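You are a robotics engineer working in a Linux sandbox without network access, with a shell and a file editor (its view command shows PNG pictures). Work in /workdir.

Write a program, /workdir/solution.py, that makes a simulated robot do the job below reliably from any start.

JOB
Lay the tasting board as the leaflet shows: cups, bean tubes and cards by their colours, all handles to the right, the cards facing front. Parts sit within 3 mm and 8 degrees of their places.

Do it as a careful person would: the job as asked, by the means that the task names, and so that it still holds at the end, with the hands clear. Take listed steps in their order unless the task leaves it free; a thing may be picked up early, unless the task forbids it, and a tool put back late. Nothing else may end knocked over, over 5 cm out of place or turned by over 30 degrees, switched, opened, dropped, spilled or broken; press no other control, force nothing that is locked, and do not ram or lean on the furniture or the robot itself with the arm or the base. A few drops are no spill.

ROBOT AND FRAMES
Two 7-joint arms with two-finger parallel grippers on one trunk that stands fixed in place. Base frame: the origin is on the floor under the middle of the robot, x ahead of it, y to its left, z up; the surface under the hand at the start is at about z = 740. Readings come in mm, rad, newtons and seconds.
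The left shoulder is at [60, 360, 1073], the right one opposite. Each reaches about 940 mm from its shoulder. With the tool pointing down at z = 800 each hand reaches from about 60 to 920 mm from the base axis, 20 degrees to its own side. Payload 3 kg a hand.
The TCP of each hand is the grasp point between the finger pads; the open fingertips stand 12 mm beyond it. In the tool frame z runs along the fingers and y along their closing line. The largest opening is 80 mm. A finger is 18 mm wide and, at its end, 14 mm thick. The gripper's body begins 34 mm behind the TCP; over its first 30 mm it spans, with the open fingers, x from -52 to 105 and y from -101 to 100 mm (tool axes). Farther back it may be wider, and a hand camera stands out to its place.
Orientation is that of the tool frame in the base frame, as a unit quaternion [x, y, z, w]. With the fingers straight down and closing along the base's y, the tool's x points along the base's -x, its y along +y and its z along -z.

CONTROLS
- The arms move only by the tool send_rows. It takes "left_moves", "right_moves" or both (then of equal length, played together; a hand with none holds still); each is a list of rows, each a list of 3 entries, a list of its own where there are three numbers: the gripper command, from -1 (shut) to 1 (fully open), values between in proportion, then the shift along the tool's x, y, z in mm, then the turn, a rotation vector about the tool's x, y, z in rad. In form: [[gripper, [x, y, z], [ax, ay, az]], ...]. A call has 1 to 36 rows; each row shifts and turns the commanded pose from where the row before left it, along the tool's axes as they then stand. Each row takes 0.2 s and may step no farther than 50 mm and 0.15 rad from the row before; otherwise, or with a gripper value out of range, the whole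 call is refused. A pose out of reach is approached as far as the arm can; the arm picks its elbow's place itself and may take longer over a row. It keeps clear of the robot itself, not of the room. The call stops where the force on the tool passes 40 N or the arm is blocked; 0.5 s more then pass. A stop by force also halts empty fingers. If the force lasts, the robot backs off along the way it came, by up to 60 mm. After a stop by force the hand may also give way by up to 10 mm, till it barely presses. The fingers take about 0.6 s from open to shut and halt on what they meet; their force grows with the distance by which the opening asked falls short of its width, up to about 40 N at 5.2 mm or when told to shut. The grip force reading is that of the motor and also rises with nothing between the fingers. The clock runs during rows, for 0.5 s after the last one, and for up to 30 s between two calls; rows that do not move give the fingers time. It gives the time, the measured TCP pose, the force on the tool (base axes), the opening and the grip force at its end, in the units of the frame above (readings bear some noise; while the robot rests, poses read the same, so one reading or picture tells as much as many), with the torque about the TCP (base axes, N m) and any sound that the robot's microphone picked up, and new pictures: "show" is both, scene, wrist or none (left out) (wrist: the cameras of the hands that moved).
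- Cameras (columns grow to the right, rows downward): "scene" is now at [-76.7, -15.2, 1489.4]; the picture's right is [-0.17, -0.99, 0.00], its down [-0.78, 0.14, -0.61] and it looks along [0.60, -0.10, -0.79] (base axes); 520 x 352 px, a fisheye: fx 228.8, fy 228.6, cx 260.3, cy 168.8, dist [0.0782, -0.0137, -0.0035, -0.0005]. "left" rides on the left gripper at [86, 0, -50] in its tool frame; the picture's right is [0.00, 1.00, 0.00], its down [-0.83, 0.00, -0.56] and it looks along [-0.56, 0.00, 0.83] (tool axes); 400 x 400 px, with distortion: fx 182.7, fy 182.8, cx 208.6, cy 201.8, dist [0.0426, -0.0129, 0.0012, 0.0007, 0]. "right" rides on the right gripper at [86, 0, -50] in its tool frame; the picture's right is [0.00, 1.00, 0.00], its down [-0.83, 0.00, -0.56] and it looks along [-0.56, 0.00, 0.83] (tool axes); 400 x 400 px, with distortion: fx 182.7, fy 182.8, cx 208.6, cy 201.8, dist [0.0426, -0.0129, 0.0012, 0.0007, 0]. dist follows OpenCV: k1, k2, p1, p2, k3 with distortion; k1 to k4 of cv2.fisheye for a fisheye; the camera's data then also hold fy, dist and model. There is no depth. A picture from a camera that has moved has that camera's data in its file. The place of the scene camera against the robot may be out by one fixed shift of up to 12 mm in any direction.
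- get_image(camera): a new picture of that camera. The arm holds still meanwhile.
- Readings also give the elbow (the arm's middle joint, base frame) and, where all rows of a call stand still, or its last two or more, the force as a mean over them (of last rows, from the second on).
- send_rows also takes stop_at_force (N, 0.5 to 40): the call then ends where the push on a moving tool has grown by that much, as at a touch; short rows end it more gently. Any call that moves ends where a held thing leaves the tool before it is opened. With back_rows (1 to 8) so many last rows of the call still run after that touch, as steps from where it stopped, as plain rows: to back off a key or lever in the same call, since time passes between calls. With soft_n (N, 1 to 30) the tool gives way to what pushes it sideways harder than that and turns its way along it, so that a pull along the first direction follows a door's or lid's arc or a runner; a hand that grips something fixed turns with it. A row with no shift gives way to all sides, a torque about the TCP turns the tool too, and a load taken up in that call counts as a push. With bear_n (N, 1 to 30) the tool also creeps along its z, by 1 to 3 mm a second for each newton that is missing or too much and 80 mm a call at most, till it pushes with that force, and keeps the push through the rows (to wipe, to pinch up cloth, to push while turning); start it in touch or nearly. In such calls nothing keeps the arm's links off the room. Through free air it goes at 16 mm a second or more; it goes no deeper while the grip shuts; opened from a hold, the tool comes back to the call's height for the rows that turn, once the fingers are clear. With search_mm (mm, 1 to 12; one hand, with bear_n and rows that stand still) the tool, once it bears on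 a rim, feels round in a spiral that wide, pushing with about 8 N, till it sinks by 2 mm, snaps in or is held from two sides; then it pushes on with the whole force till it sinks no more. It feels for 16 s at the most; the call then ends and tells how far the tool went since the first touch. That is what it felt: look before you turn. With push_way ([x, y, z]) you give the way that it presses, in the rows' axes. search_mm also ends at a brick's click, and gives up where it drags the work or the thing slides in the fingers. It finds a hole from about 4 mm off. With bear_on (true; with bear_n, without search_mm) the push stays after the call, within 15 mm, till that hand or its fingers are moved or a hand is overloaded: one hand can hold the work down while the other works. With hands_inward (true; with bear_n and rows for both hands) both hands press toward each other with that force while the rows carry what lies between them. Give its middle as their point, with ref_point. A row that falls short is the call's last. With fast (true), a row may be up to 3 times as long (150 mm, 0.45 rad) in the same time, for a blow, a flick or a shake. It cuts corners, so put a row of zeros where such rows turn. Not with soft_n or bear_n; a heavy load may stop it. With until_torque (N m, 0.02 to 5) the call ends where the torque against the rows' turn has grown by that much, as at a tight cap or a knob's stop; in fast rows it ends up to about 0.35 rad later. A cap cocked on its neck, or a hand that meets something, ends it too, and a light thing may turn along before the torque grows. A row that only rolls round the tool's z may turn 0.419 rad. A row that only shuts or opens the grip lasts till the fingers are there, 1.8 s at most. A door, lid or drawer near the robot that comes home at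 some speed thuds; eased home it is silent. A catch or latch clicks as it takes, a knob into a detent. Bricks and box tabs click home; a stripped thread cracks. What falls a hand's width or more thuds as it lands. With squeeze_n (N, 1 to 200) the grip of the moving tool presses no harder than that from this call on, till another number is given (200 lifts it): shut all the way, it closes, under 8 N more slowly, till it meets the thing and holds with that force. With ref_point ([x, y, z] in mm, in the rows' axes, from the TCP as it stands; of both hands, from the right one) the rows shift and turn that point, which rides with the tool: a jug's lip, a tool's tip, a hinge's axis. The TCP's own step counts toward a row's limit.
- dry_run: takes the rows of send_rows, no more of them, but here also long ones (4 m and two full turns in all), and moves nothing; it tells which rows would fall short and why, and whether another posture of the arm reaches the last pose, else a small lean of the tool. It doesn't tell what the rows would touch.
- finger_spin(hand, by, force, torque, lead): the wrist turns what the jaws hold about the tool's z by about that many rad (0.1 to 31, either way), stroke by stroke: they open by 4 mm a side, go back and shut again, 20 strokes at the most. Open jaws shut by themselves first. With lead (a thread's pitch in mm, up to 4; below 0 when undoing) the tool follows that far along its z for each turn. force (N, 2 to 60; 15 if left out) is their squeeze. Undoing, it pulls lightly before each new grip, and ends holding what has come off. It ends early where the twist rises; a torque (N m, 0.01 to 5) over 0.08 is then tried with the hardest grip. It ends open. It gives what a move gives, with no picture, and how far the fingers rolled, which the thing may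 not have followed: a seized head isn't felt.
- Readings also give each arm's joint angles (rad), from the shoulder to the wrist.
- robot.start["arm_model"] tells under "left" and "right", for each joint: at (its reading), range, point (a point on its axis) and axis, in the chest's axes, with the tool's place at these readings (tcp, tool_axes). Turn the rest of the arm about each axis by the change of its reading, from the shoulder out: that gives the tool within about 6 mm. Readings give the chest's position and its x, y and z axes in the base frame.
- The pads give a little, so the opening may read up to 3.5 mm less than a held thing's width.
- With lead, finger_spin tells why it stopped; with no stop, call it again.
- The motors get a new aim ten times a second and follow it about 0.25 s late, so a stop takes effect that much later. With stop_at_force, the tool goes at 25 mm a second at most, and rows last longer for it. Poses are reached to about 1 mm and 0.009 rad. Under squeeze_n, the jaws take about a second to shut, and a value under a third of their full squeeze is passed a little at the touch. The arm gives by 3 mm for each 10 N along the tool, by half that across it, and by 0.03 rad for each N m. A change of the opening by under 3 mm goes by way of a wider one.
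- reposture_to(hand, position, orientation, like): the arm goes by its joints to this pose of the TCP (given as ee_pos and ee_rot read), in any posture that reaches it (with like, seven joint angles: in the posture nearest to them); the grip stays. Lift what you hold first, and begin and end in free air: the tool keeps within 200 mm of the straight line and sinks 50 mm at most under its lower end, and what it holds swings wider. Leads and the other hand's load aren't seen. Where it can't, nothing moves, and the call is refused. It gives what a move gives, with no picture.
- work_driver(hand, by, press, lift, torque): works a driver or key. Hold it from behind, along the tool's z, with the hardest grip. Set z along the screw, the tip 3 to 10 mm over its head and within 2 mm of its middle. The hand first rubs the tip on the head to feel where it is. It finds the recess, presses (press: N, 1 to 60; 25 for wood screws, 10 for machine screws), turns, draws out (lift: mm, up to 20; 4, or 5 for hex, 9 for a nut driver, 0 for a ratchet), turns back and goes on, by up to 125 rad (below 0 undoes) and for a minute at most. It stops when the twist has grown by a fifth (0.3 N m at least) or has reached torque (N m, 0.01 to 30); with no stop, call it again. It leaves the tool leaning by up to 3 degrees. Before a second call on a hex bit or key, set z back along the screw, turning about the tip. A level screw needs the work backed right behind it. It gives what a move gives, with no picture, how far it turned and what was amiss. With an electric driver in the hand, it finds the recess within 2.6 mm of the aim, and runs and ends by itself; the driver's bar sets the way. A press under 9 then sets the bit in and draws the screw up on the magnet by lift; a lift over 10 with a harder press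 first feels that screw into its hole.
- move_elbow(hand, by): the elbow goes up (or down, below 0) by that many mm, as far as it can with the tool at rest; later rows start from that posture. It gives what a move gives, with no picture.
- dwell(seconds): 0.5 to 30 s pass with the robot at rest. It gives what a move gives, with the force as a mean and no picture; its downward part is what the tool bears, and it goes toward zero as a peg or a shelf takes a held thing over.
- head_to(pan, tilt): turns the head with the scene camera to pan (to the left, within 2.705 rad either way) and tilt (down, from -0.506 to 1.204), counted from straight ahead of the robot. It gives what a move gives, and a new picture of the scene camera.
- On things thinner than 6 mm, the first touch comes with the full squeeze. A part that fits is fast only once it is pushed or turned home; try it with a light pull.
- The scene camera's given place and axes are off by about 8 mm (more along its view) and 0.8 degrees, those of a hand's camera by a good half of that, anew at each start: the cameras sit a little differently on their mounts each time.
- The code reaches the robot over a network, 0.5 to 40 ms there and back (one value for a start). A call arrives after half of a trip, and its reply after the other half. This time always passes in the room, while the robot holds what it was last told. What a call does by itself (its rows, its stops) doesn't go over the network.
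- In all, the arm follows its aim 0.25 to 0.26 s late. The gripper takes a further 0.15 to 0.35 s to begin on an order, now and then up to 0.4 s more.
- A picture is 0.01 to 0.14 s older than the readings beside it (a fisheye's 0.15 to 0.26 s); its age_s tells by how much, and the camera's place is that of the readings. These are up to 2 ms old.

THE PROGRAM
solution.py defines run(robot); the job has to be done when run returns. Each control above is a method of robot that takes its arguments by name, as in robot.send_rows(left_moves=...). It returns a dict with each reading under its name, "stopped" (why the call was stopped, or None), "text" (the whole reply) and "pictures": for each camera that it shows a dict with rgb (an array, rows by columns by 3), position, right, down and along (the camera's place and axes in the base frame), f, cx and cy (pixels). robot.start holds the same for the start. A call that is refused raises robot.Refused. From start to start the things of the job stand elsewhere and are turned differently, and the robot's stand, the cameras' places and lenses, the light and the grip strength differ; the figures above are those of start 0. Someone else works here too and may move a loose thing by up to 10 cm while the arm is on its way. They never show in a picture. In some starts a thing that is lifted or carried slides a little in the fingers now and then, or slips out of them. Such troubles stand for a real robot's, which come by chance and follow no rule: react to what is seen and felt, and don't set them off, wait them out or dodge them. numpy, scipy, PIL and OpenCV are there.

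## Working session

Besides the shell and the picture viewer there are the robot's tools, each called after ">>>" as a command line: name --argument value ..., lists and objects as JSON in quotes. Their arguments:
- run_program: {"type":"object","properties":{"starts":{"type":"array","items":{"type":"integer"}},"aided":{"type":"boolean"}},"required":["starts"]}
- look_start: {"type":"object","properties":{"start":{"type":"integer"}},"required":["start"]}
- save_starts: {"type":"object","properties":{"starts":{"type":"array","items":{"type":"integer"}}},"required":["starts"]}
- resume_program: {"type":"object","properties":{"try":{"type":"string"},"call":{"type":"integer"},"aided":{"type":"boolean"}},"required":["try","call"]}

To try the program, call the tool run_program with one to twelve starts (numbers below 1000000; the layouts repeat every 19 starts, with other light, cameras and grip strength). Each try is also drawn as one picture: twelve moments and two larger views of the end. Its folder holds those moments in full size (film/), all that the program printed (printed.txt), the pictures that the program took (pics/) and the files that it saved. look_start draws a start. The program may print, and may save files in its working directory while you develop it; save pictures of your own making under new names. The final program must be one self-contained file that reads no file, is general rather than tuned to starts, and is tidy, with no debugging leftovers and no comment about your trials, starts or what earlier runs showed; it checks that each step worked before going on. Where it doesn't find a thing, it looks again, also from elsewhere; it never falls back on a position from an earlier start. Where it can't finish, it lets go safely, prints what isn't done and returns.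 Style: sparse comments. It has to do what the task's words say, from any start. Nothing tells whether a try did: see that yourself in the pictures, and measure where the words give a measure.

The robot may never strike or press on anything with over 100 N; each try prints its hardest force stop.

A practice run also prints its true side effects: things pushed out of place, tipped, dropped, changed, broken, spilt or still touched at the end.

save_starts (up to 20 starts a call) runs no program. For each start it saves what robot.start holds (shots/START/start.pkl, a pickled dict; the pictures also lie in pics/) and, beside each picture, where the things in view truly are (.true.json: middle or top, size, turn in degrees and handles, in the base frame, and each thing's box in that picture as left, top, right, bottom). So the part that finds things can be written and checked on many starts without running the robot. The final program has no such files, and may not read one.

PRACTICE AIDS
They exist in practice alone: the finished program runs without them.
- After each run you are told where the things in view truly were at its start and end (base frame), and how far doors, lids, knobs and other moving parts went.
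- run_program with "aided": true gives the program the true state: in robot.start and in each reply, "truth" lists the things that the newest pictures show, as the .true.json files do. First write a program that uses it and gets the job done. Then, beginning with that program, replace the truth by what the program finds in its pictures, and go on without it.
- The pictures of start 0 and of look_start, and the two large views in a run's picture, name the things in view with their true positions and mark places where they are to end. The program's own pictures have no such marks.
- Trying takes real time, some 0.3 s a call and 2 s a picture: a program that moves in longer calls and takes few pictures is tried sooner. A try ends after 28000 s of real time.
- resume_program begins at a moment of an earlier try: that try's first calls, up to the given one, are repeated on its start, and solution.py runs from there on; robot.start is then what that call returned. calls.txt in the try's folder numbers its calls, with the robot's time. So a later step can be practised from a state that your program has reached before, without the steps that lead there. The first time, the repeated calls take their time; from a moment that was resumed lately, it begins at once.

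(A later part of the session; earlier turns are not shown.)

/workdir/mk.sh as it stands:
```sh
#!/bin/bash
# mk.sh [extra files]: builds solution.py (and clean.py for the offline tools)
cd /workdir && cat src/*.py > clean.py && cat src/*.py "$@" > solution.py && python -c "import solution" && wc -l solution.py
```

```bash
cd /workdir; cat src/h_job*
```

```text
# ---------------------------------------------------------------- the job

# Viewpoints for the left hand, mirrored for the right one: ahead of and beside the board's middle, height, yaw, pitch.
CALIBRATION_VIEWS = ((-20, 0, 260, 0, -25), (-20, 0, 240, 60, -15), (-20, 0, 240, -120, -15), (-20, 0, 220, -30, 12),
                     (-20, 60, 200, 0, -25))
SURVEY_VIEWS = ((-140, 70), (-140, 220), (0, 280), (150, 250), (160, 390), (150, 530), (0, 540), (0, 410), (-140, 370),
                (-140, 510))
BOARD_VIEWS = np.array([[-170, 70, 0], [-170, -80, 0], [-20, -80, 0], [-20, 70, 0], [150, 70, 0], [150, -80, 0]])
# The distance and angle within which a part counts as seated.
SEATED = {kind: (2.4, 6.0) for kind in ORDER} | {"card": (2.6, 7.7), "spoon": (1.9, 4.0)}
PROBES = [(0, 0), (0, 0), (0, 1), (0, -1), (1.2, 0), (-1.2, 0), (1.2, 1.5), (-1.2, -1.5), (1.2, -1.5), (-1.2, 1.5),
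          (0, 2.5), (0, -2.5), (2.8, 0), (-2.8, 0)]


class Job:
    def __init__(self, robot):
        self.arms = [Arm(robot, name) for name in SIDE]
        self.scene = Scene()
        self.planner = Planner(self.scene, self.arms)

    # ------------------------------------------------------------ moving and looking

    def make_room(self, arm):
        for other in self.arms:
            if other is not arm and gap(other.aim, other.home) > 30:
                self.travel(other, other.home)

    def travel(self, arm, goal):
        if goal is not arm.home:
            self.make_room(arm)
        arm.raise_elbow()
        arm.run(self.planner.route(arm, goal))

    def pictures(self, arm, viewpoints):
        views = []
        for viewpoint in viewpoints:
            viewpoint[1, 3] = np.clip(viewpoint[1, 3], *(self.scene.ends + (170, -170)))
            try:
                self.travel(arm, viewpoint)
            except Trouble as why:
                print(why)
            views.append(arm.look())
        return views

    def look_round(self, centre, height, spread):
        arm = min(self.arms, key=lambda a: norm(a.shoulder[:2] - centre[:2]))
        targets = np.r_[ring(spread, 0, 4), [[0, 0, 0]]] + (centre[0] + 10, centre[1], self.scene.table)
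        return self.pictures(arm, [arm.viewpoint(target, height, 0, -24) for target in targets])

    def look_over_table(self, offset=0.0, yaw=0.0):
        x, y = self.scene.board[:2, 3]
        return [view for arm in self.arms for view in self.pictures(arm, [
            arm.viewpoint((x + ahead + offset, y + (aside + offset) * arm.side, self.scene.table), 245, yaw * arm.side, -22)
            for ahead, aside in SURVEY_VIEWS])]

    def spot_board(self):
        for x, y in ((560, 30), (560, -250), (560, 300), (400, 0), (720, 0)):
            arm = self.arms[y < 0]
            views = self.pictures(arm, [arm.viewpoint((x, y, self.scene.table), 420, 0, -14)])
            board, contrast = guess_board(views, self.scene.table + BOARD_THICK)
            if contrast > 0.095:
                yield board

    def find_board(self):
        """Locates the board and, with it as the gauge, the hands' cameras; returns the pictures of it."""
        for rough in self.spot_board():
            views = [view for arm in self.arms for view in self.pictures(arm, [
                arm.viewpoint(rough[:3, 3] + (ahead, aside * arm.side, 0), height, yaw * arm.side, pitch)
                for ahead, aside, height, yaw, pitch in CALIBRATION_VIEWS])]
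            rough = guess_board(views, rough[2, 3])[0]
            for half_turn in (180, 0):
                for arm in self.arms:
                    arm.mount = np.eye(4)
                board, share = fit_board(views, rough @ turn(z=half_turn), self.arms)
                if share > 0.75:
                    self.scene.board = board
                    for view in views:
                        if view.arm.white is None:
                            view.arm.white = colour_cast([v for v in views if v.arm is view.arm], board)
                        view.mask_fingers()
                    return views
        raise Trouble("the board was not found")

    def inspect(self):
        """Measures the board and what is on it anew."""
        scene = self.scene
        for rough in itertools.chain([scene.board], self.spot_board()):
            targets = apply(rough, BOARD_VIEWS) + (20, 0, 0)
            views = [view for arm in self.arms for view in self.pictures(arm, [
                arm.viewpoint(target, 230, 0, -24) for target in targets if (target[1] > 0) == (arm.side > 0)])]
            guess = guess_board(views, rough[2, 3])[0]
            board, share = max((fit_board(views, T) for T in (rough, guess, guess @ turn(z=180))), key=lambda result: result[1])
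            if share > 0.55 or share > 0.35 and gap(board, guess) < 8:
                scene.move_board(board)
                return self.take_stock(views, scene.over_board(FLOOR_PLAN, 60))
        raise Trouble("the board was lost from sight")

    def survey(self):
        scene = self.scene
        views = self.find_board()
        behind = shift(scene.board[0, 3] + 170, scene.board[1, 3], scene.table + 7) @ turn(z=-90)
        leaflet, value = find_leaflet(views, behind)
        if value < 0.3:
            views += self.look_round(behind[:3, 3], 420, 120)
            leaflet, value = find_leaflet(views, behind)
        if value < 0.3:
            raise Trouble("the leaflet, which stands in the hands' way, was not found")
        scene.fixtures = apply(leaflet, LEAFLET_SURFACE)
        views += self.look_over_table()
        scene.map_table(views, leaflet)
        self.take_stock(views, scene.open)

    def take_stock(self, views, region):
        """Measures the parts that are known in the region, and searches it for those that are missing.

        A doubtful find counts only if the whole table shows nothing better.
        """
        scene = self.scene
        for part in scene.known():
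            if region[cells(part.centre())] and len(best_views(views, part.centre(), 3)) == 3:
                pose, match = scene.measure(part, part.pose, views)
                stays = deviation(part.kind, pose, part.pose)[0] < 3
                is_there = match > (FAINT_MATCH if stays else CLEAR_MATCH) and not scene.is_phantom(part.kind, pose)
                part.pose = pose if is_there else None
        missing = [part for part in scene.parts if part.pose is None]
        for _, group in itertools.groupby(missing, str):
            group, doubtful = list(group), []
            for pose, match in scene.search(group[0], views, region, len(group))[:len(group) + 3]:
                if group and match < CLEAR_MATCH:
                    closer = self.look_round((pose @ middle(group[0].kind))[:3, 3], 190, 55)
                    pose, match = scene.measure(group[0], pose, closer)
                if group and match >= CLEAR_MATCH:
                    group.pop().pose = pose
                elif match > FAIR_MATCH and region is scene.open:
                    doubtful.append((match, pose))
            for part, (_, pose) in zip(group, sorted(doubtful, key=lambda result: -result[0])):
                part.pose = pose

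    def review(self, centre):
        self.take_stock(self.look_round(centre, 250, 85), norm(FLOOR_PLAN[..., :2] - centre[:2]) < 190)

    def sight(self, arm, part, needed, tolerance):
        """Checks in a new picture that the part is where it is thought to be, and trims its pose."""
        spread = (3, 3, 0, 0, 0, spin_spread(part.kind, part.pose, 2))
        seen, match = fit(part, part.pose, [arm.look()], spread, hidden=self.scene.hidden(part.kind, part.pose), prior=0.02)
        distance, angle = deviation(part.kind, seen, part.pose)
        if match < needed or match > FAIR_MATCH and (distance > tolerance or angle > 2.5 * tolerance):
            raise Trouble(f"the {part} may not be where it should be")
        part.pose = blend(part.pose, seen, np.clip((match - 0.5) / 1.1, 0, 0.8))

    # ------------------------------------------------------------ carrying one part

    def check_grip(self, arm, grasp):
        if not max(grasp.width - 9, 0.4 * grasp.width) < arm.width() < grasp.width + 5:
            arm.load.pose, arm.load = arm.pose() @ arm.held, None
            raise EmptyHand(f"the {arm.name} hand holds nothing")

    def take(self, part, plan, trust):
        """The trust grows each time that several views have confirmed a pose that a single one put in doubt."""
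        arm, grasp = plan.arm, plan.grasp
        self.travel(arm, shift(z=70) @ part.pose @ grasp.tool)
        self.sight(arm, part, FAIR_MATCH / trust, 3 * trust)
        tool = part.pose @ grasp.tool
        arm.opening = plan.take_opening
        arm.move(shift(z=max(part.points()[:, 2].max() - tool[2, 3] + 24, 25)) @ tool, step=25)
        arm.settle(tool)
        if not arm.feel_down(tool[2, 3] - (1.8 if is_face_down(part.kind, part.pose) else 0.6)):
            arm.settle(tool, 1.0)
        if arm.pose()[2, 3] - tool[2, 3] > max(grasp.beyond - 2, 3):
            self.planner.blocked.append(tool)
            raise Trouble(f"something is in the way at the {part}")
        self.sight(arm, part, 0.7 * FAINT_MATCH / trust ** 2, 3.5 * trust)
        arm.set_fingers(0)
        held = inv(arm.pose()) @ part.pose
        arm.load, arm.held, arm.gravity = part, shift(y=-apply(held, grasp.contact[None])[0, 1]) @ held, -tool[2, :3]
        try:
            self.check_grip(arm, grasp)
        except EmptyHand:
            self.planner.shunned[arm].append(tool)
            self.scene.doubt(part)
            raise
        self.scene.vacate(part.kind, part.pose)
        arm.move(shift(z=22) @ arm.aim, step=8)

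    def follow_seat(self, view, goal):
        """The goal on the board as this picture shows it."""
        board, share = fit_board([view], self.scene.board, reaches=(6, 4, 2))
        seen = board @ inv(self.scene.board) @ goal
        if share < 0.2 or gap(seen, goal) > 3:
            raise SeatMissed(f"the board may not be where the {view.arm.name} hand expects it")
        return blend(goal, seen, 0.7) if share > 0.45 else goal

    def put(self, plan, goal):
        """Takes the load to the goal and lowers it there, trying again nearby while it catches on a rim."""
        arm, part, scene = plan.arm, plan.arm.load, self.scene
        on_board = scene.over_board(goal[:3, 3])
        depth = max(scene.hidden(part.kind, goal) + 3, 0)
        self.travel(arm, goal @ inv(arm.held))
        for count, probe in enumerate(PROBES):
            self.check_grip(arm, plan.grasp)
            if count % 4 < 2:
                view = arm.look()
                arm.held = fit_load(part, arm.held, view, unit(np.linspace(arm.gravity, -view.tool[2, :3], 3)))
                if on_board and not count:
                    goal = self.follow_seat(view, goal)
            tool = shift(*turn(z=heading(goal))[:2, :2] @ probe) @ goal @ inv(arm.held)
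            arm.move(shift(z=max(arm.aim[2, 3] - tool[2, 3], depth + 8)) @ tool, step=8)
            arm.move(shift(z=depth + 3.5) @ tool, step=12)
            arm.settle(tool, 0.4)
            arm.feel_down(tool[2, 3] - 3, force=5, step=2)
            self.check_grip(arm, plan.grasp)
            if arm.pose()[2, 3] - tool[2, 3] < max(depth - 8, 4 if depth > 5 else 9):
                if part.kind == "spoon":
                    arm.follow([shift(z=0.8) @ arm.aim])
                    arm.settle(tool, 0.3)
                return goal
            arm.move(shift(z=depth + 12) @ tool, step=8)
        raise SeatMissed(f"the {part} does not go down")

    def let_go(self, arm, opening):
        arm.load = None
        arm.set_fingers(opening)
        arm.move(shift(z=25) @ arm.aim, step=8)
        arm.move(shift(z=45) @ arm.aim, step=25)
        arm.set_fingers(FULL_OPENING)

    def carry(self, part, plan, trust):
        arm, origin = plan.arm, part.pose
        try:
            self.take(part, plan, trust)
            goal = self.put(plan, plan.goal)
        except Trouble:
            self.back_off(plan, origin)
            raise
        part.pose = goal @ inv(plan.goal) @ plan.rest
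        if lean(inv(goal) @ part.pose) > 45:
            arm.follow(list(part.pose @ shift(*SWIVEL.T) @ inv(part.pose) @ arm.aim), squeeze_n=8)
            self.let_go(arm, plan.put_opening)
            arm.follow([arm.aim], squeeze_n=200)
            return self.review(part.centre())
        self.let_go(arm, plan.put_opening)
        self.sight(arm, part, FAIR_MATCH, SEATED[part.kind][0])

    def nudge(self, part, seat):
        """Slides a spoon along its groove, where it cannot be gripped, under the shut fingertips."""
        tool = part.pose @ tool_pose((2, 0, 16), 90)
        arm = min(self.arms, key=lambda a: a.strain(tool))
        self.travel(arm, shift(z=70) @ tool)
        arm.set_fingers(0)
        try:
            arm.move(shift(z=10) @ tool, step=20)
            arm.settle(tool)
            arm.feel_down(tool[2, 3] - 3, step=2)
            if abs(arm.pose()[2, 3] - tool[2, 3]) < 4:
                goal = seat @ inv(part.pose) @ arm.pose()
                goal[2, 3] = arm.aim[2, 3]
                arm.follow(paced(arm.unwound(arm.aim, goal), 1.0), bear_n=4)
                arm.settle(goal, 0.4, bear_n=4)
        finally:
            self.let_go(arm, 0)
        self.review(part.centre())

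    def back_off(self, plan, origin):
        """Frees the hand after a failed step; a part that it still holds goes back where it came from."""
        arm, part = plan.arm, plan.arm.load
        try:
            if part is not None:
                self.check_grip(arm, plan.grasp)
                self.planner.shunned[arm].append(plan.goal @ plan.grasp.tool)
                self.put(plan, origin)
        except Trouble as why:
            print(why)
            if arm.load is not None:
                arm.feel_down(arm.pose()[2, 3] + self.scene.table - lowest(part.kind, arm.pose() @ arm.held) - 5)
        if arm.load is not None:
            part.pose = arm.pose() @ arm.held
        if arm.opening < FULL_OPENING:
            self.let_go(arm, max(arm.opening, plan.put_opening))

    # ------------------------------------------------------------ laying the board

    def is_seated(self, part, column, limits=None):
        return all(np.less(deviation(part.kind, part.pose, self.scene.seat(part.kind, column)), limits or SEATED[part.kind]))

    def candidates(self, kind, column):
        """The parts that may go to this seat, nearest first; one that is already near it is the only one."""
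        seat = self.scene.seat(kind, column)
        free = [part for part in self.scene.known() if part.kind == kind and part.colour in (None, column)
                and not any(self.is_seated(part, other, (15, 180)) for other in COLUMNS if other != column and not part.colour)]
        free.sort(key=lambda part: gap(part.pose, seat))
        return free[:1] if free and gap(free[0].pose, seat) < 60 else free

    def feasible_plan(self, part, seat, with_halts):
        for _ in range(8):
            plan = self.planner.plan(part, seat, with_halts)
            if plan is None:
                break
            take, put = part.pose @ plan.grasp.tool, plan.goal @ plan.grasp.tool
            way = shift(z=70) @ take, take, shift(z=40) @ take, shift(z=40) @ put, put, shift(z=70) @ put
            self.make_room(plan.arm)
            if plan.arm.can_reach(*way):
                return plan
            self.planner.shunned[plan.arm].append(put if plan.arm.can_reach(*way[:3]) else take)
        return None

    def choose(self, parts, seat):
        """The first of the parts that can go straight to the seat, else the first that can get there at all."""
        for with_halts, part in itertools.product((False, True)[len(parts) == 1:], parts):
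            plan = self.feasible_plan(part, seat, with_halts)
            if plan is not None and (with_halts or plan.cost < 9):
                return part, plan
        return None, None

    def lay(self, kind, column):
        searches, trust = 0, 1.0
        for _ in range(14):
            parts, seat = self.candidates(kind, column), self.scene.seat(kind, column)
            if not parts:
                searches += 1
                if searches > 2:
                    return
                self.take_stock(self.look_over_table(*((50, 25), (-35, -25))[searches - 1]), self.scene.open)
                continue
            if self.is_seated(parts[0], column):
                return
            if kind == "spoon" and self.is_seated(parts[0], column, (7, 9)) and parts[0].points()[:, 2].max() < seat[2, 3] + 7.5:
                self.nudge(parts[0], seat)
                continue
            part, plan = self.choose(parts, seat)
            if plan is None:
                return print(f"no way was found to move the {parts[0]}")
            before = part.pose
            try:
                self.carry(part, plan, trust)
            except Trouble as why:
                print(why)
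                self.review(part.centre())
                if isinstance(why, SeatMissed):
                    self.inspect()
            trust = 1.6 * trust if part.pose is not None and gap(part.pose, before) < 2.5 else 1.0

    def unfinished(self, limits=None):
        seats = [(kind, column) for kind in ORDER for column in (["blue"] if kind == "dish" else COLUMNS)]
        return [(kind, column) for kind, column in seats
                if not any(part.kind == kind and part.colour in (None, column) and self.is_seated(part, column, limits)
                           for part in self.scene.known())]

    def work(self):
        for arm in self.arms:
            self.travel(arm, arm.home)
        self.survey()
        for _ in range(3):
            for kind, column in self.unfinished():
                self.lay(kind, column)
            self.inspect()
            if not self.unfinished():
                break

    def finish(self):
        for arm in self.arms:
            try:
                self.travel(arm, arm.home)
            except Trouble as why:
                print(why)
        left = [kind if kind == "dish" else f"{kind} of the {column} column" for kind, column in self.unfinished((3, 8))]
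        print("Not done: " + ", ".join(left) if left else "The board is laid.")


def run(robot):
    job = Job(robot)
    try:
        job.work()
    except (Trouble, robot.Refused) as why:
        print("Gave up:", why)
    job.finish()
```

```bash
cd /workdir; cat exp/hooks.py; cat t_p.py; cat pre.py; cat exp/flip.py; cat dev.py; ls runs exp
```

```text
# ======== development hooks
import pickle, time, sys, traceback
LOG = []; TXT = open('trace.txt', 'w'); T0 = time.time(); JOB = []; COUNT = []; LIMIT = 6000
def note(*a):
    TXT.write(' '.join(str(np.round(x, 1).tolist() if isinstance(x, (np.ndarray, float, np.floating)) else x) for x in a) + '\n'); TXT.flush()
def print(*a):
    note('!!', *a); COUNT.append(1)
    if len(COUNT) > 20 or time.time() - T0 > LIMIT: raise SystemError('dev guard')
    if len(COUNT) < 4 or str(a[0])[:3] in ('The', 'Not', 'Gav'): sys.stdout.write(' '.join(map(str, a))[:110] + '\n')
def _look(self):
    r = self.robot.get_image(camera=self.name); f = sys._getframe(1); tag = f.f_code.co_name
    if tag in ('sight', 'pictures'):
        f = f.f_back; tag = f.f_code.co_name
    LOG.append(dict(tag=tag, hand=self.name, pic=r['pictures'][self.name], truth=r.get('truth'), tool=self.pose(), width=self.width(), held=self.held, load=self.load and (self.load.kind, self.load.colour),
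                    parts=[(p.kind, p.colour, p.pose) for p in JOB[0].scene.parts], board=JOB[0].scene.board, clock=self.reply['clock']))
    return View(r['pictures'][self.name], self)
Arm.look = _look
def _wrap(owner, name, after=None, before=None):
    old = getattr(owner, name) if owner else globals()[name]
    def new(*a, **k):
        state = before(*a, **k) if before else None
        r = old(*a, **k)
        if after: after(r, state, *a, **k)
        return r
    setattr(owner, name, new) if owner else globals().__setitem__(name, new)
def _fit(r, _, part, pose, views, *a, **k):
    if sys._getframe(2).f_code.co_name == 'sight': note('   sight', len(LOG) - 1, str(part), 'm', int(r[1] * 100), 'd', np.array(deviation(part.kind, r[0], pose)))
    FITS.append(r[1])
FITS = []
_wrap(None, 'fit', _fit)
_wrap(Job, '__init__', lambda r, s, self, robot: JOB.append(self))
_wrap(Job, 'find_board', lambda r, s, self: (LOG.append(dict(tag='board', board=self.scene.board, mounts={a.name: a.mount for a in self.arms}, white={a.name: a.white for a in self.arms})), note('board', self.scene.board[:3, 3], heading(self.scene.board))))
_wrap(Scene, 'map_table', lambda r, s, self, v, l: LOG.append(dict(tag='map', maps=(self.fixtures, self.inside.astype(np.float16), self.bare, self.open), ends=self.ends)))
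_wrap(Scene, 'search', lambda r, t, self, part, *a: note('  search', str(part), [(int(m * 100), *T[:3, 3].round().astype(int).tolist(), int(lean(T))) for T, m in r], int(time.time() - t), 's'), lambda *a: time.time())
_wrap(Scene, 'measure', lambda r, s, self, part, pose, views: sys._getframe(2).f_code.co_name == 'take_stock' and note('  measure', len(LOG) - 1, str(part), int(r[1] * 100), r[0][:3, 3], 'd', np.array(deviation(part.kind, r[0], pose))))
_wrap(Job, 'feasible_plan', lambda p, t, self, part, seat, h: p and note('== plan', p.arm.robot.n, str(part), p.arm.name, 'contact', p.grasp.contact, 'tilt', 180 - lean(part.pose @ p.grasp.tool), 180 - lean(p.goal @ p.grasp.tool), 'cost', p.cost, 'seat' if gap(p.goal, seat) < 8 else 'HALT', 'shun', sum(map(len, self.planner.shunned.values())), 'took', time.time() - t, 'real', int(time.time() - T0)), lambda *a: time.time())
def _load(r, _, part, held, view, downs):
    note('   load', len(LOG) - 1, 'm', [int(m * 100) for m in FITS], 'd', (r - held)[:3, 3], norm(rotvec(inv(held) @ r)), 'w', view.width)
_wrap(None, 'fit_load', _load, lambda *a: FITS.clear())
_wrap(None, 'fit_board', lambda r, s, views, board, *a, **k: note('   board fit', len(views), int(r[1] * 100), (r[0] - board)[:2, 3]))
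_wrap(Arm, 'feel_down', lambda r, s, self, h, **k: note('   down', self.pose()[2, 3] - h, (self.pose() - sys._getframe(2).f_locals.get('tool', self.pose()))[:2, 3], 'stop' if r else ''))
def _elbow(r, clock, self):
    if self.reply['clock'] != clock: note('   elbow', self.name, np.array(self.reply[self.name + '_elbow']), (self.pose() - self.aim)[:3, 3])
_wrap(Arm, 'raise_elbow', _elbow, lambda self: self.reply['clock'])
def _ran(r, s, self, poses):
    if gap(self.pose(), self.aim) > 2.5: note('   off', self.name, (self.pose() - self.aim)[:3, 3], rotvec(self.pose() @ inv(self.aim)))
_wrap(Arm, 'run', _ran)
_wrap(Job, 'nudge', None, lambda self, part, seat: note('== nudge', (inv(seat) @ part.pose)[:3, 3], heading(inv(seat) @ part.pose)))
class Spy:
    def __init__(s, robot): s.r = robot; s.n = 0; s.so = None
    def __getattr__(s, name):
        f = getattr(s.r, name)
        if name in ('start', 'Refused'): return f
        def g(**k):
            r = f(**k); s.n += 1
            lines = r.get('text', '').split('\n'); so = [t for t in lines if t.startswith('stops so far')]
            if so and so != s.so:
                s.so = so; note('!!FORCE', s.n, name, sys._getframe(2).f_code.co_name, sys._getframe(3).f_code.co_name, so, r.get('stopped'), [(r[a + '_ee_pos'], r[a + '_force']) for a in SIDE])
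            return r
        return g
_run = run
def run(robot):
    LOG.append(dict(tag='start', truth=robot.start.get('truth')))
    try: _run(Spy(robot))
    except SystemError: sys.stdout.write('dev guard')
    except Exception: note(traceback.format_exc()); raise
    finally:
        note('real', int(time.time() - T0)); pickle.dump(LOG, open('log.pkl', 'wb'))
# offline planner test: t_p.py run kind n  -> random fallen poses, follows the chain of plans
from dev import *
run,kind,n=sys.argv[1],sys.argv[2],int(sys.argv[3]); rng=np.random.default_rng(int(sys.argv[4]) if len(sys.argv)>4 else 0)
L,arms,sc=hload(run); l=[l for l in L if l['tag']=='take'][0]; sc.board=l['board']
for p,(k,c,T) in zip(sc.parts,l['parts']): p.pose=T
for k in ORDER[:ORDER.index(kind)]:
    for p,c in zip([p for p in sc.parts if p.kind==k],['blue'] if k=='dish' else COLUMNS): sc.vacate(k,p.pose); p.pose=sc.seat(k,c)
pl=Planner(sc,list(arms.values())); group=[p for p in sc.parts if p.kind==kind]; origins=[p.pose for p in group]; H=list(sc.holders)
for it in range(n):
    j=rng.integers(len(group)); sc.holders=list(H); cols=['blue'] if kind=='dish' else list(COLUMNS)
    for i,(p,c) in enumerate(zip(group,cols)):
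        p.pose=sc.seat(kind,c) if i<j else origins[i]
        if i<=j: sc.vacate(kind,origins[i])
    part=group[j]; seat=sc.seat(kind,cols[j]); others=cKDTree(sc.obstacles(without=part))
    while True:
        xy=origins[j][:2,3]+(seat-origins[j])[:2,3]*rng.random()+rng.normal(0,35,2); c=np.r_[xy,0]
        T=shift(*xy)@turn(z=rng.random()*360)@FALLEN[kind][rng.integers(len(FALLEN[kind]))]
        pts=apply(T,SURFACE[kind]); g=pts[:,2]-sc.table-pl.headroom(pts); T=shift(z=sc.table+g.max())@T
        if g.min()==g.max() and sc.inside[cells(c)]>25 and others.query(apply(T,SURFACE[kind]))[0].min()>3: break
    part.pose=T; out=[]; t=time.time()
    for step in range(4):
        p=pl.plan(part,seat,True)
        if p is None: out.append('NONE'); break
        done=gap(p.rest,seat)<1 and lean(p.rest)<10
        out.append(f"{p.arm.name[0]}{p.cost:.0f}:{180-lean(part.pose@p.grasp.tool):.0f}>{180-lean(p.goal@p.grasp.tool):.0f}"+('' if done else f" lean{lean(p.rest):.0f}@{p.rest[:2,3].round().astype(int).tolist()}"))
        part.pose=p.rest
        if done: break
    print(j,T[:3,3].round().astype(int).tolist(),*out,f'{time.time()-t:.0f}s',flush=True)
# pre.py run,run,... [extra.py]: builds a dev solution that skips the survey, using the logged one of the same start
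import sys,pickle,zlib,base64,subprocess,numpy as np
K={}
for run in sys.argv[1].split(','):
    L=pickle.load(open(f'runs/{run}/log.pkl','rb'))
    b=[l for l in L if l['tag']=='board'][0]; m=[l for l in L if l['tag']=='map'][0]; l=[l for l in L if l['tag']=='take'][0]
    K[run]=(b,m,l['parts'],l['board'],[t['centre'] for t in L[0]['truth']][:4])
blob=base64.b85encode(zlib.compress(pickle.dumps(K))).decode()
open('exp/_pre.py','w').write(f'''
import zlib,base64
def _survey(self):
    K=pickle.loads(zlib.decompress(base64.b85decode({blob!r})))
    now=np.array([t['centre'] for t in LOG[0]['truth']][:4])
    self.source=min(K,key=lambda k:np.abs(np.array(K[k][4])-now).sum()); b,m,parts,board,_=K[self.source]
    LOG.extend([b,m]); sc=self.scene; sc.board=board; sc.fixtures,sc.inside,sc.bare,sc.open=m['maps']; sc.inside=sc.inside.astype(float); sc.ends=m['ends']
    for a in self.arms: a.mount=b['mounts'][a.name]; a.white=b['white'][a.name]
    for p,(k,c,T) in zip(sc.parts,parts): p.pose=T
    if hasattr(sc,'note_holders'): sc.note_holders()
    mischief(self)
def mischief(self): pass
Job.survey=_survey
''')
subprocess.run(['./mk.sh','exp/hooks.py','exp/_pre.py']+sys.argv[2:])

FLIP=shift(z=5.36)@turn(y=2)@turn(x=180)
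def spoon_truth(self,arm,near):
    arm.look(); ts=[t for t in LOG[-1]['truth'] if 'spoon' in t['name']]
    t=min(ts,key=lambda t:norm(np.array(t['centre'])-near)); note('TRUTH',t['centre'],t['yaw'],t['tilt']); assert 2<90-abs(90-t['tilt'])<1 or min(t['tilt'],180-t['tilt'])<4
    ground=min((740,748,756,761.5,764),key=lambda g:abs(t['centre'][2]-2.4-g))
    return shift(t['centre'][0],t['centre'][1],ground)@turn(z=t['yaw'])@(FLIP if t['tilt']>90 else np.eye(4)),ground
def pick(self,arm,T,ground,x,tilt,camera_at_handle=True):
    c=apply(T,np.array([[x,0,3.]]))[0]; yaw=np.degrees(np.arctan2(T[1,0],T[0,0]))
    # camera on the side -x of the yaw
    tool=tool_pose((c[0],c[1],ground+1.5),yaw+180*camera_at_handle,tilt if camera_at_handle else -tilt)
    tips=apply(tool,grid([-9,9],[0],[12])); low=tips[tips[:,2].argmin()] if tilt else tips.mean(0)
    tool=shift(*(np.array([c[0],c[1],ground])-low))@tool
    self.travel(arm,shift(z=70)@tool); arm.opening=18; arm.move(shift(z=12)@tool,step=25); arm.settle(tool)
    arm.feel_down(tool[2,3]-3); arm.settle(tool,0.8); arm.set_fingers(0); note('picked',x,tilt,'w',arm.width(),arm.reply['stopped'],np.array(arm.reply[arm.name+'_force']),(arm.pose()-tool)[:3,3])
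    held=inv(arm.pose())@T; arm.move(shift(z=22)@arm.aim,step=8); arm.look(); note('lifted w',arm.width(),[(t['centre'],t['yaw'],t['tilt']) for t in LOG[-1]['truth'] if 'spoon' in t['name'] and t['centre'][2]>ground+12 and abs(t['centre'][2]-764)>1])
    return held
def pivot(self,arm,held,spot,yaw,flipped,tilt=62,drag=20):
    # the spoon ends with its handle along yaw
    rest=shift(*spot)@turn(z=yaw)@(np.eye(4) if flipped else turn(x=180))
    poses=[shift(*spot)@turn(z=yaw)@turn(y=-a)@(np.eye(4) if flipped else turn(x=180))@shift(46.4,0,-6) for a in range(60,140)]
    k=int(np.argmin([abs(180-lean(T@inv(held))-tilt) for T in poses])); tool=poses[k]@inv(held)
    note('stand',60+k,'strain',arm.strain(tool),arm.can_reach(shift(z=20)@tool))
    arm.move(shift(z=100)@arm.aim); arm.move(shift(z=40)@tool,step=20); arm.move(shift(z=10)@tool,step=20); arm.look()
    arm.feel_down(tool[2,3]-8,force=2,step=2)
    pad=(arm.pose()@shift(z=10))[:3,3]; L=norm(pad-spot); a0=np.arctan2(pad[2]-spot[2],(pad-spot)@rest[:3,0]); note('L',L,np.degrees(a0))
    start=arm.aim; a=np.linspace(a0,np.radians(45),13); s=np.linspace(0,1,13)
    along=L*(np.cos(a)-np.cos(a0))+drag*s; up=L*(np.minimum.accumulate(np.sin(a))-np.sin(a0))
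    path=[shift(*(rest[:3,0]*p+(0,0,q)))@start for p,q in zip(along,up)]
    for part in (path[1:7],path[7:]):
        why=arm.follow(part,squeeze_n=8); arm.look(); note('  pivot',why,arm.width(),np.array(arm.reply[arm.name+'_force']),[(t['centre'],t['yaw'],t['tilt']) for t in LOG[-1]['truth'] if 'spoon' in t['name'] and norm(np.array(t['centre'])-spot)<110])
    self.let_go(arm,20); arm.follow([arm.aim],squeeze_n=200)
def mischief(self):
    sc=self.scene; arm=self.arms[1]; part=min((p for p in sc.parts if p.kind=='spoon'),key=lambda p:p.centre()[0]); T=part.pose
    self.lay('dish','blue'); spot=np.array([495.,-100,740]); goal=shift(*spot)@turn(z=270)
    plan=self.planner.direct(part,goal[None],0.0); self.carry(part,plan,1.0)
    near=spot; self.look_round(near,250,85); self.look_round(near,150,110)
    for tilt,x in ((25,28),(25,28),(15,28),(15,28),(0,28)):
        T,g=spoon_truth(self,arm,near); part.pose=T
        handle=np.degrees(np.arctan2(T[1,0],T[0,0]))
        held=pick(self,arm,T,g,x,tilt,True)
        if arm.width()<4: arm.set_fingers(80); continue
        pivot(self,arm,held,np.array([495.,-170,740]),90,lean(T)>90)
        near=np.array([495.,-105,740]); self.look_round(near,250,85); self.look_round(near,150,110)
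        T,g=spoon_truth(self,arm,near); part.pose=T; held=pick(self,arm,T,g,28 if lean(T)>90 else 16,0,False)
        if arm.width()<4: arm.set_fingers(80); continue
        goal=shift(495,-100,740)@turn(z=270)@(FLIP if lean(T)>90 else np.eye(4)); tool=goal@inv(held); arm.move(shift(z=30)@tool,step=20); arm.move(shift(z=6)@tool,step=20); arm.feel_down(tool[2,3]-3); self.let_go(arm,18)
    self.look_round(near,250,85); spoon_truth(self,arm,near)
    raise SystemError
import pickle,time,sys,glob
import numpy as np
from lm import lmont
import clean as S
from clean import *
class FakeArm(Arm):
    def __init__(s,name):
        s.name=name; s.side=1 if name=='left' else -1; s.mount=np.eye(4); s.l=None; s.white=0; s.shoulder=np.array([60,360.*s.side,1073.]); s.home=tool_pose((340,400*s.side,1330)); s.aim=s.home; s.opening=80
    def pose(s): return s.l['tool']
    def width(s): return s.l['width']
    def can_reach(s,*t): return True
def truth_parts(truth):
    out=[]
    for t in truth or []:
        w=t['name'].split(); kind={'pot':'dish'}.get(w[-1],w[-1])
        if kind not in HEIGHT: continue
        T=shift(*t['centre'])@turn(z=t['yaw'])@shift(-9.5 if kind=='cup' else 0,0,-HEIGHT[kind]/2)
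        p=Part(kind,w[0] if w[0] in COLUMNS else None,T); p.tilt=t['tilt']; out.append(p)
    return out
def load(run):
    L=pickle.load(open(f'runs/{run}/log.pkl','rb'))
    arms={n:FakeArm(n) for n in('left','right')}
    b=[l for l in L if l['tag']=='board'][0]
    for n in arms: arms[n].mount=b['mounts'][n]
    for l in L:
        if 'pic' in l:
            a=arms[l['hand']]; a.l=l; l['view']=View(l['pic'],a)
    base=[l for l in L if l['tag'] in('cal','survey')]
    board=b['board']
    if run<'013': board,q=fit_board([l['view'] for l in base],board,list(arms.values()),reaches=(3,2))
    for n,a in arms.items(): a.white=colour_cast([l['view'] for l in L if l['tag']=='cal' and l['hand']==n],board)
    parts=[]
    for l in base:
        for n in truth_parts(l['truth']):
            if not any(o.kind==n.kind and gap(o.pose,n.pose)<5 for o in parts): parts.append(n)
    return L,arms,board,[l['view'] for l in base],parts
def say(*a):
    print(*[np.round(x,1).tolist() if isinstance(x,(np.ndarray,float,np.floating)) else x for x in a],flush=True)
OLD=['009_start0','011_start1','011_start2','011_start5','011_start13']
NEW=['013_start%d'%k for k in (3,4,6,7,8,9,10,12,15,17)]
def show(v,E,pose,size=400,pad=1.25):
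    M=inv(v.camera)@pose; eye=-M[:3,:3].T@M[:3,3]
    l,r=((E[:,k:k+3]*(eye-E[:,:3])).sum(1)>0 for k in(6,9)); e=E[(l^r)|(l&(E[:,12]==1))|(E[:,12]==2)]
    a,b=(v.project(apply(pose,e[:,:3]+s*e[:,3:6])) for s in(-.2,.2)); ok=(np.abs(a-200)<230).all(1); a,b=a[ok],b[ok]
    c=(a.min(0)+a.max(0))/2; k=size/(np.ptp(a,axis=0).max()*pad+6)
    im=cv2.warpAffine(v.rgb,np.array([[k,0,size/2-k*c[0]],[0,k,size/2-k*c[1]]]),(size,size),flags=cv2.INTER_CUBIC); im=np.clip(im*220/np.percentile(im,98),0,255).astype(np.uint8)
    for p,q in zip(a,b): cv2.line(im,*[tuple((((x-c)*k+size/2)*16).astype(int).tolist()) for x in(p,q)],(255,0,255),1,cv2.LINE_AA,4)
    return im
def hload(run):
    L=pickle.load(open(f'runs/{run}/log.pkl','rb'))
    arms={n:FakeArm(n) for n in('left','right')}
    b=[l for l in L if l['tag']=='board'][0]
    for n in arms: arms[n].mount=b['mounts'][n]; arms[n].white=b['white'][n]
    class Lz(dict):
        def __missing__(l,k):
            a=arms[l['hand']]; a.l=l; l['view']=View(l['pic'],a); return l['view']
    L=[Lz(l) for l in L]
    sc=Scene(); sc.board=b['board']
    for l in L:
        if l['tag']=='map': sc.fixtures,sc.inside,sc.bare,sc.open=l['maps']; sc.inside=sc.inside.astype(float); sc.ends=l.get('ends',sc.ends)
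    return L,arms,sc
def tr(l,word):
    return [(t['name'],t['centre'],t['yaw'],t['tilt']) for t in l['truth'] or [] if word in t['name']]
def close(path='close.pkl'):
    C=pickle.load(open(path,'rb'))
    class Lz(dict):
        def __missing__(c,k):
            a=FakeArm(c['hand']); a.mount=c['mount']; a.white=c['white']; a.l=c; return View(c['pic'],a)
    return [Lz(c) for c in C]
exp:
_pre.py
base.py
collect.py
drift.py
dry.py
flip.py
hooks.py
m1.py
proto.py
vis0.py

runs:
002_start1
003_start13
004_start13
005_start0
006_start0
007_start0
008_start0
009_start0
010_start15
011_start1
011_start13
011_start2
011_start5
012_start0
012_start1
012_start2
013_start10
013_start12
013_start15
013_start17
013_start3
013_start4
013_start6
013_start7
013_start8
013_start9
014_start0
014_start3
015_start0
016_start3
017_start0
017_start15
017_start3
017_start6
018_start12
018_start17
018_start22
018_start9
019_start9
020_start19
020_start20
020_start21
020_start23
020_start24
020_start26
021_start21
022_start19
023_start19
024_start19
025_start27
025_start29
025_start30
025_start32
025_start40
025_start42
026_start25
026_start27
026_start30
026_start32
026_start33
026_start35
027_start30
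028_start30
029_start30
030_start30
```

```bash
cd /workdir; export OMP_NUM_THREADS=1; ./mk.sh; (python t_p.py 026_start27 spoon 8 > o1.txt 2>&1 &) ; python t_p.py 026_start30 spoon 8 > o2.txt 2>&1; sleep 20; cat o1.txt o2.txt
```

```text
1706 solution.py
2 [409, -365, 754] r4:0>0 lean180@[432, -540] r4:25>62 lean0@[432, -540] r3:0>6 0s
1 [463, -187, 770] NONE 0s
0 [518, -196, 770] r7:25>62 lean0@[336, -120] l3:0>6 0s
0 [543, -346, 754] r3:0>0 lean180@[716, -416] r9:25>62 lean0@[716, -484] r4:0>6 0s
2 [441, -181, 770] r4:25>62 lean0@[336, -132] r2:0>6 0s
0 [520, -138, 770] NONE 0s
0 [619, -369, 754] r4:25>62 lean0@[716, -488] r4:0>6 0s
2 [401, -520, 746] r10:25>62 lean0@[404, -540] r3:0>6 0s
2 [552, -405, 755] r3:0>0 lean180@[508, -576] r4:25>62 lean0@[508, -576] r3:0>6 0s
1 [616, -227, 771] NONE 0s
0 [625, -132, 771] NONE 0s
0 [672, -239, 771] NONE 0s
0 [738, -396, 755] NONE 0s
2 [606, -218, 771] r4:25>62 lean0@[508, -156] r2:0>6 0s
0 [640, -321, 755] r6:25>62 lean0@[504, -216] r3:0>6 0s
1 [669, -475, 755] r5:25>62 lean0@[644, -580] r4:0>6 0s
```

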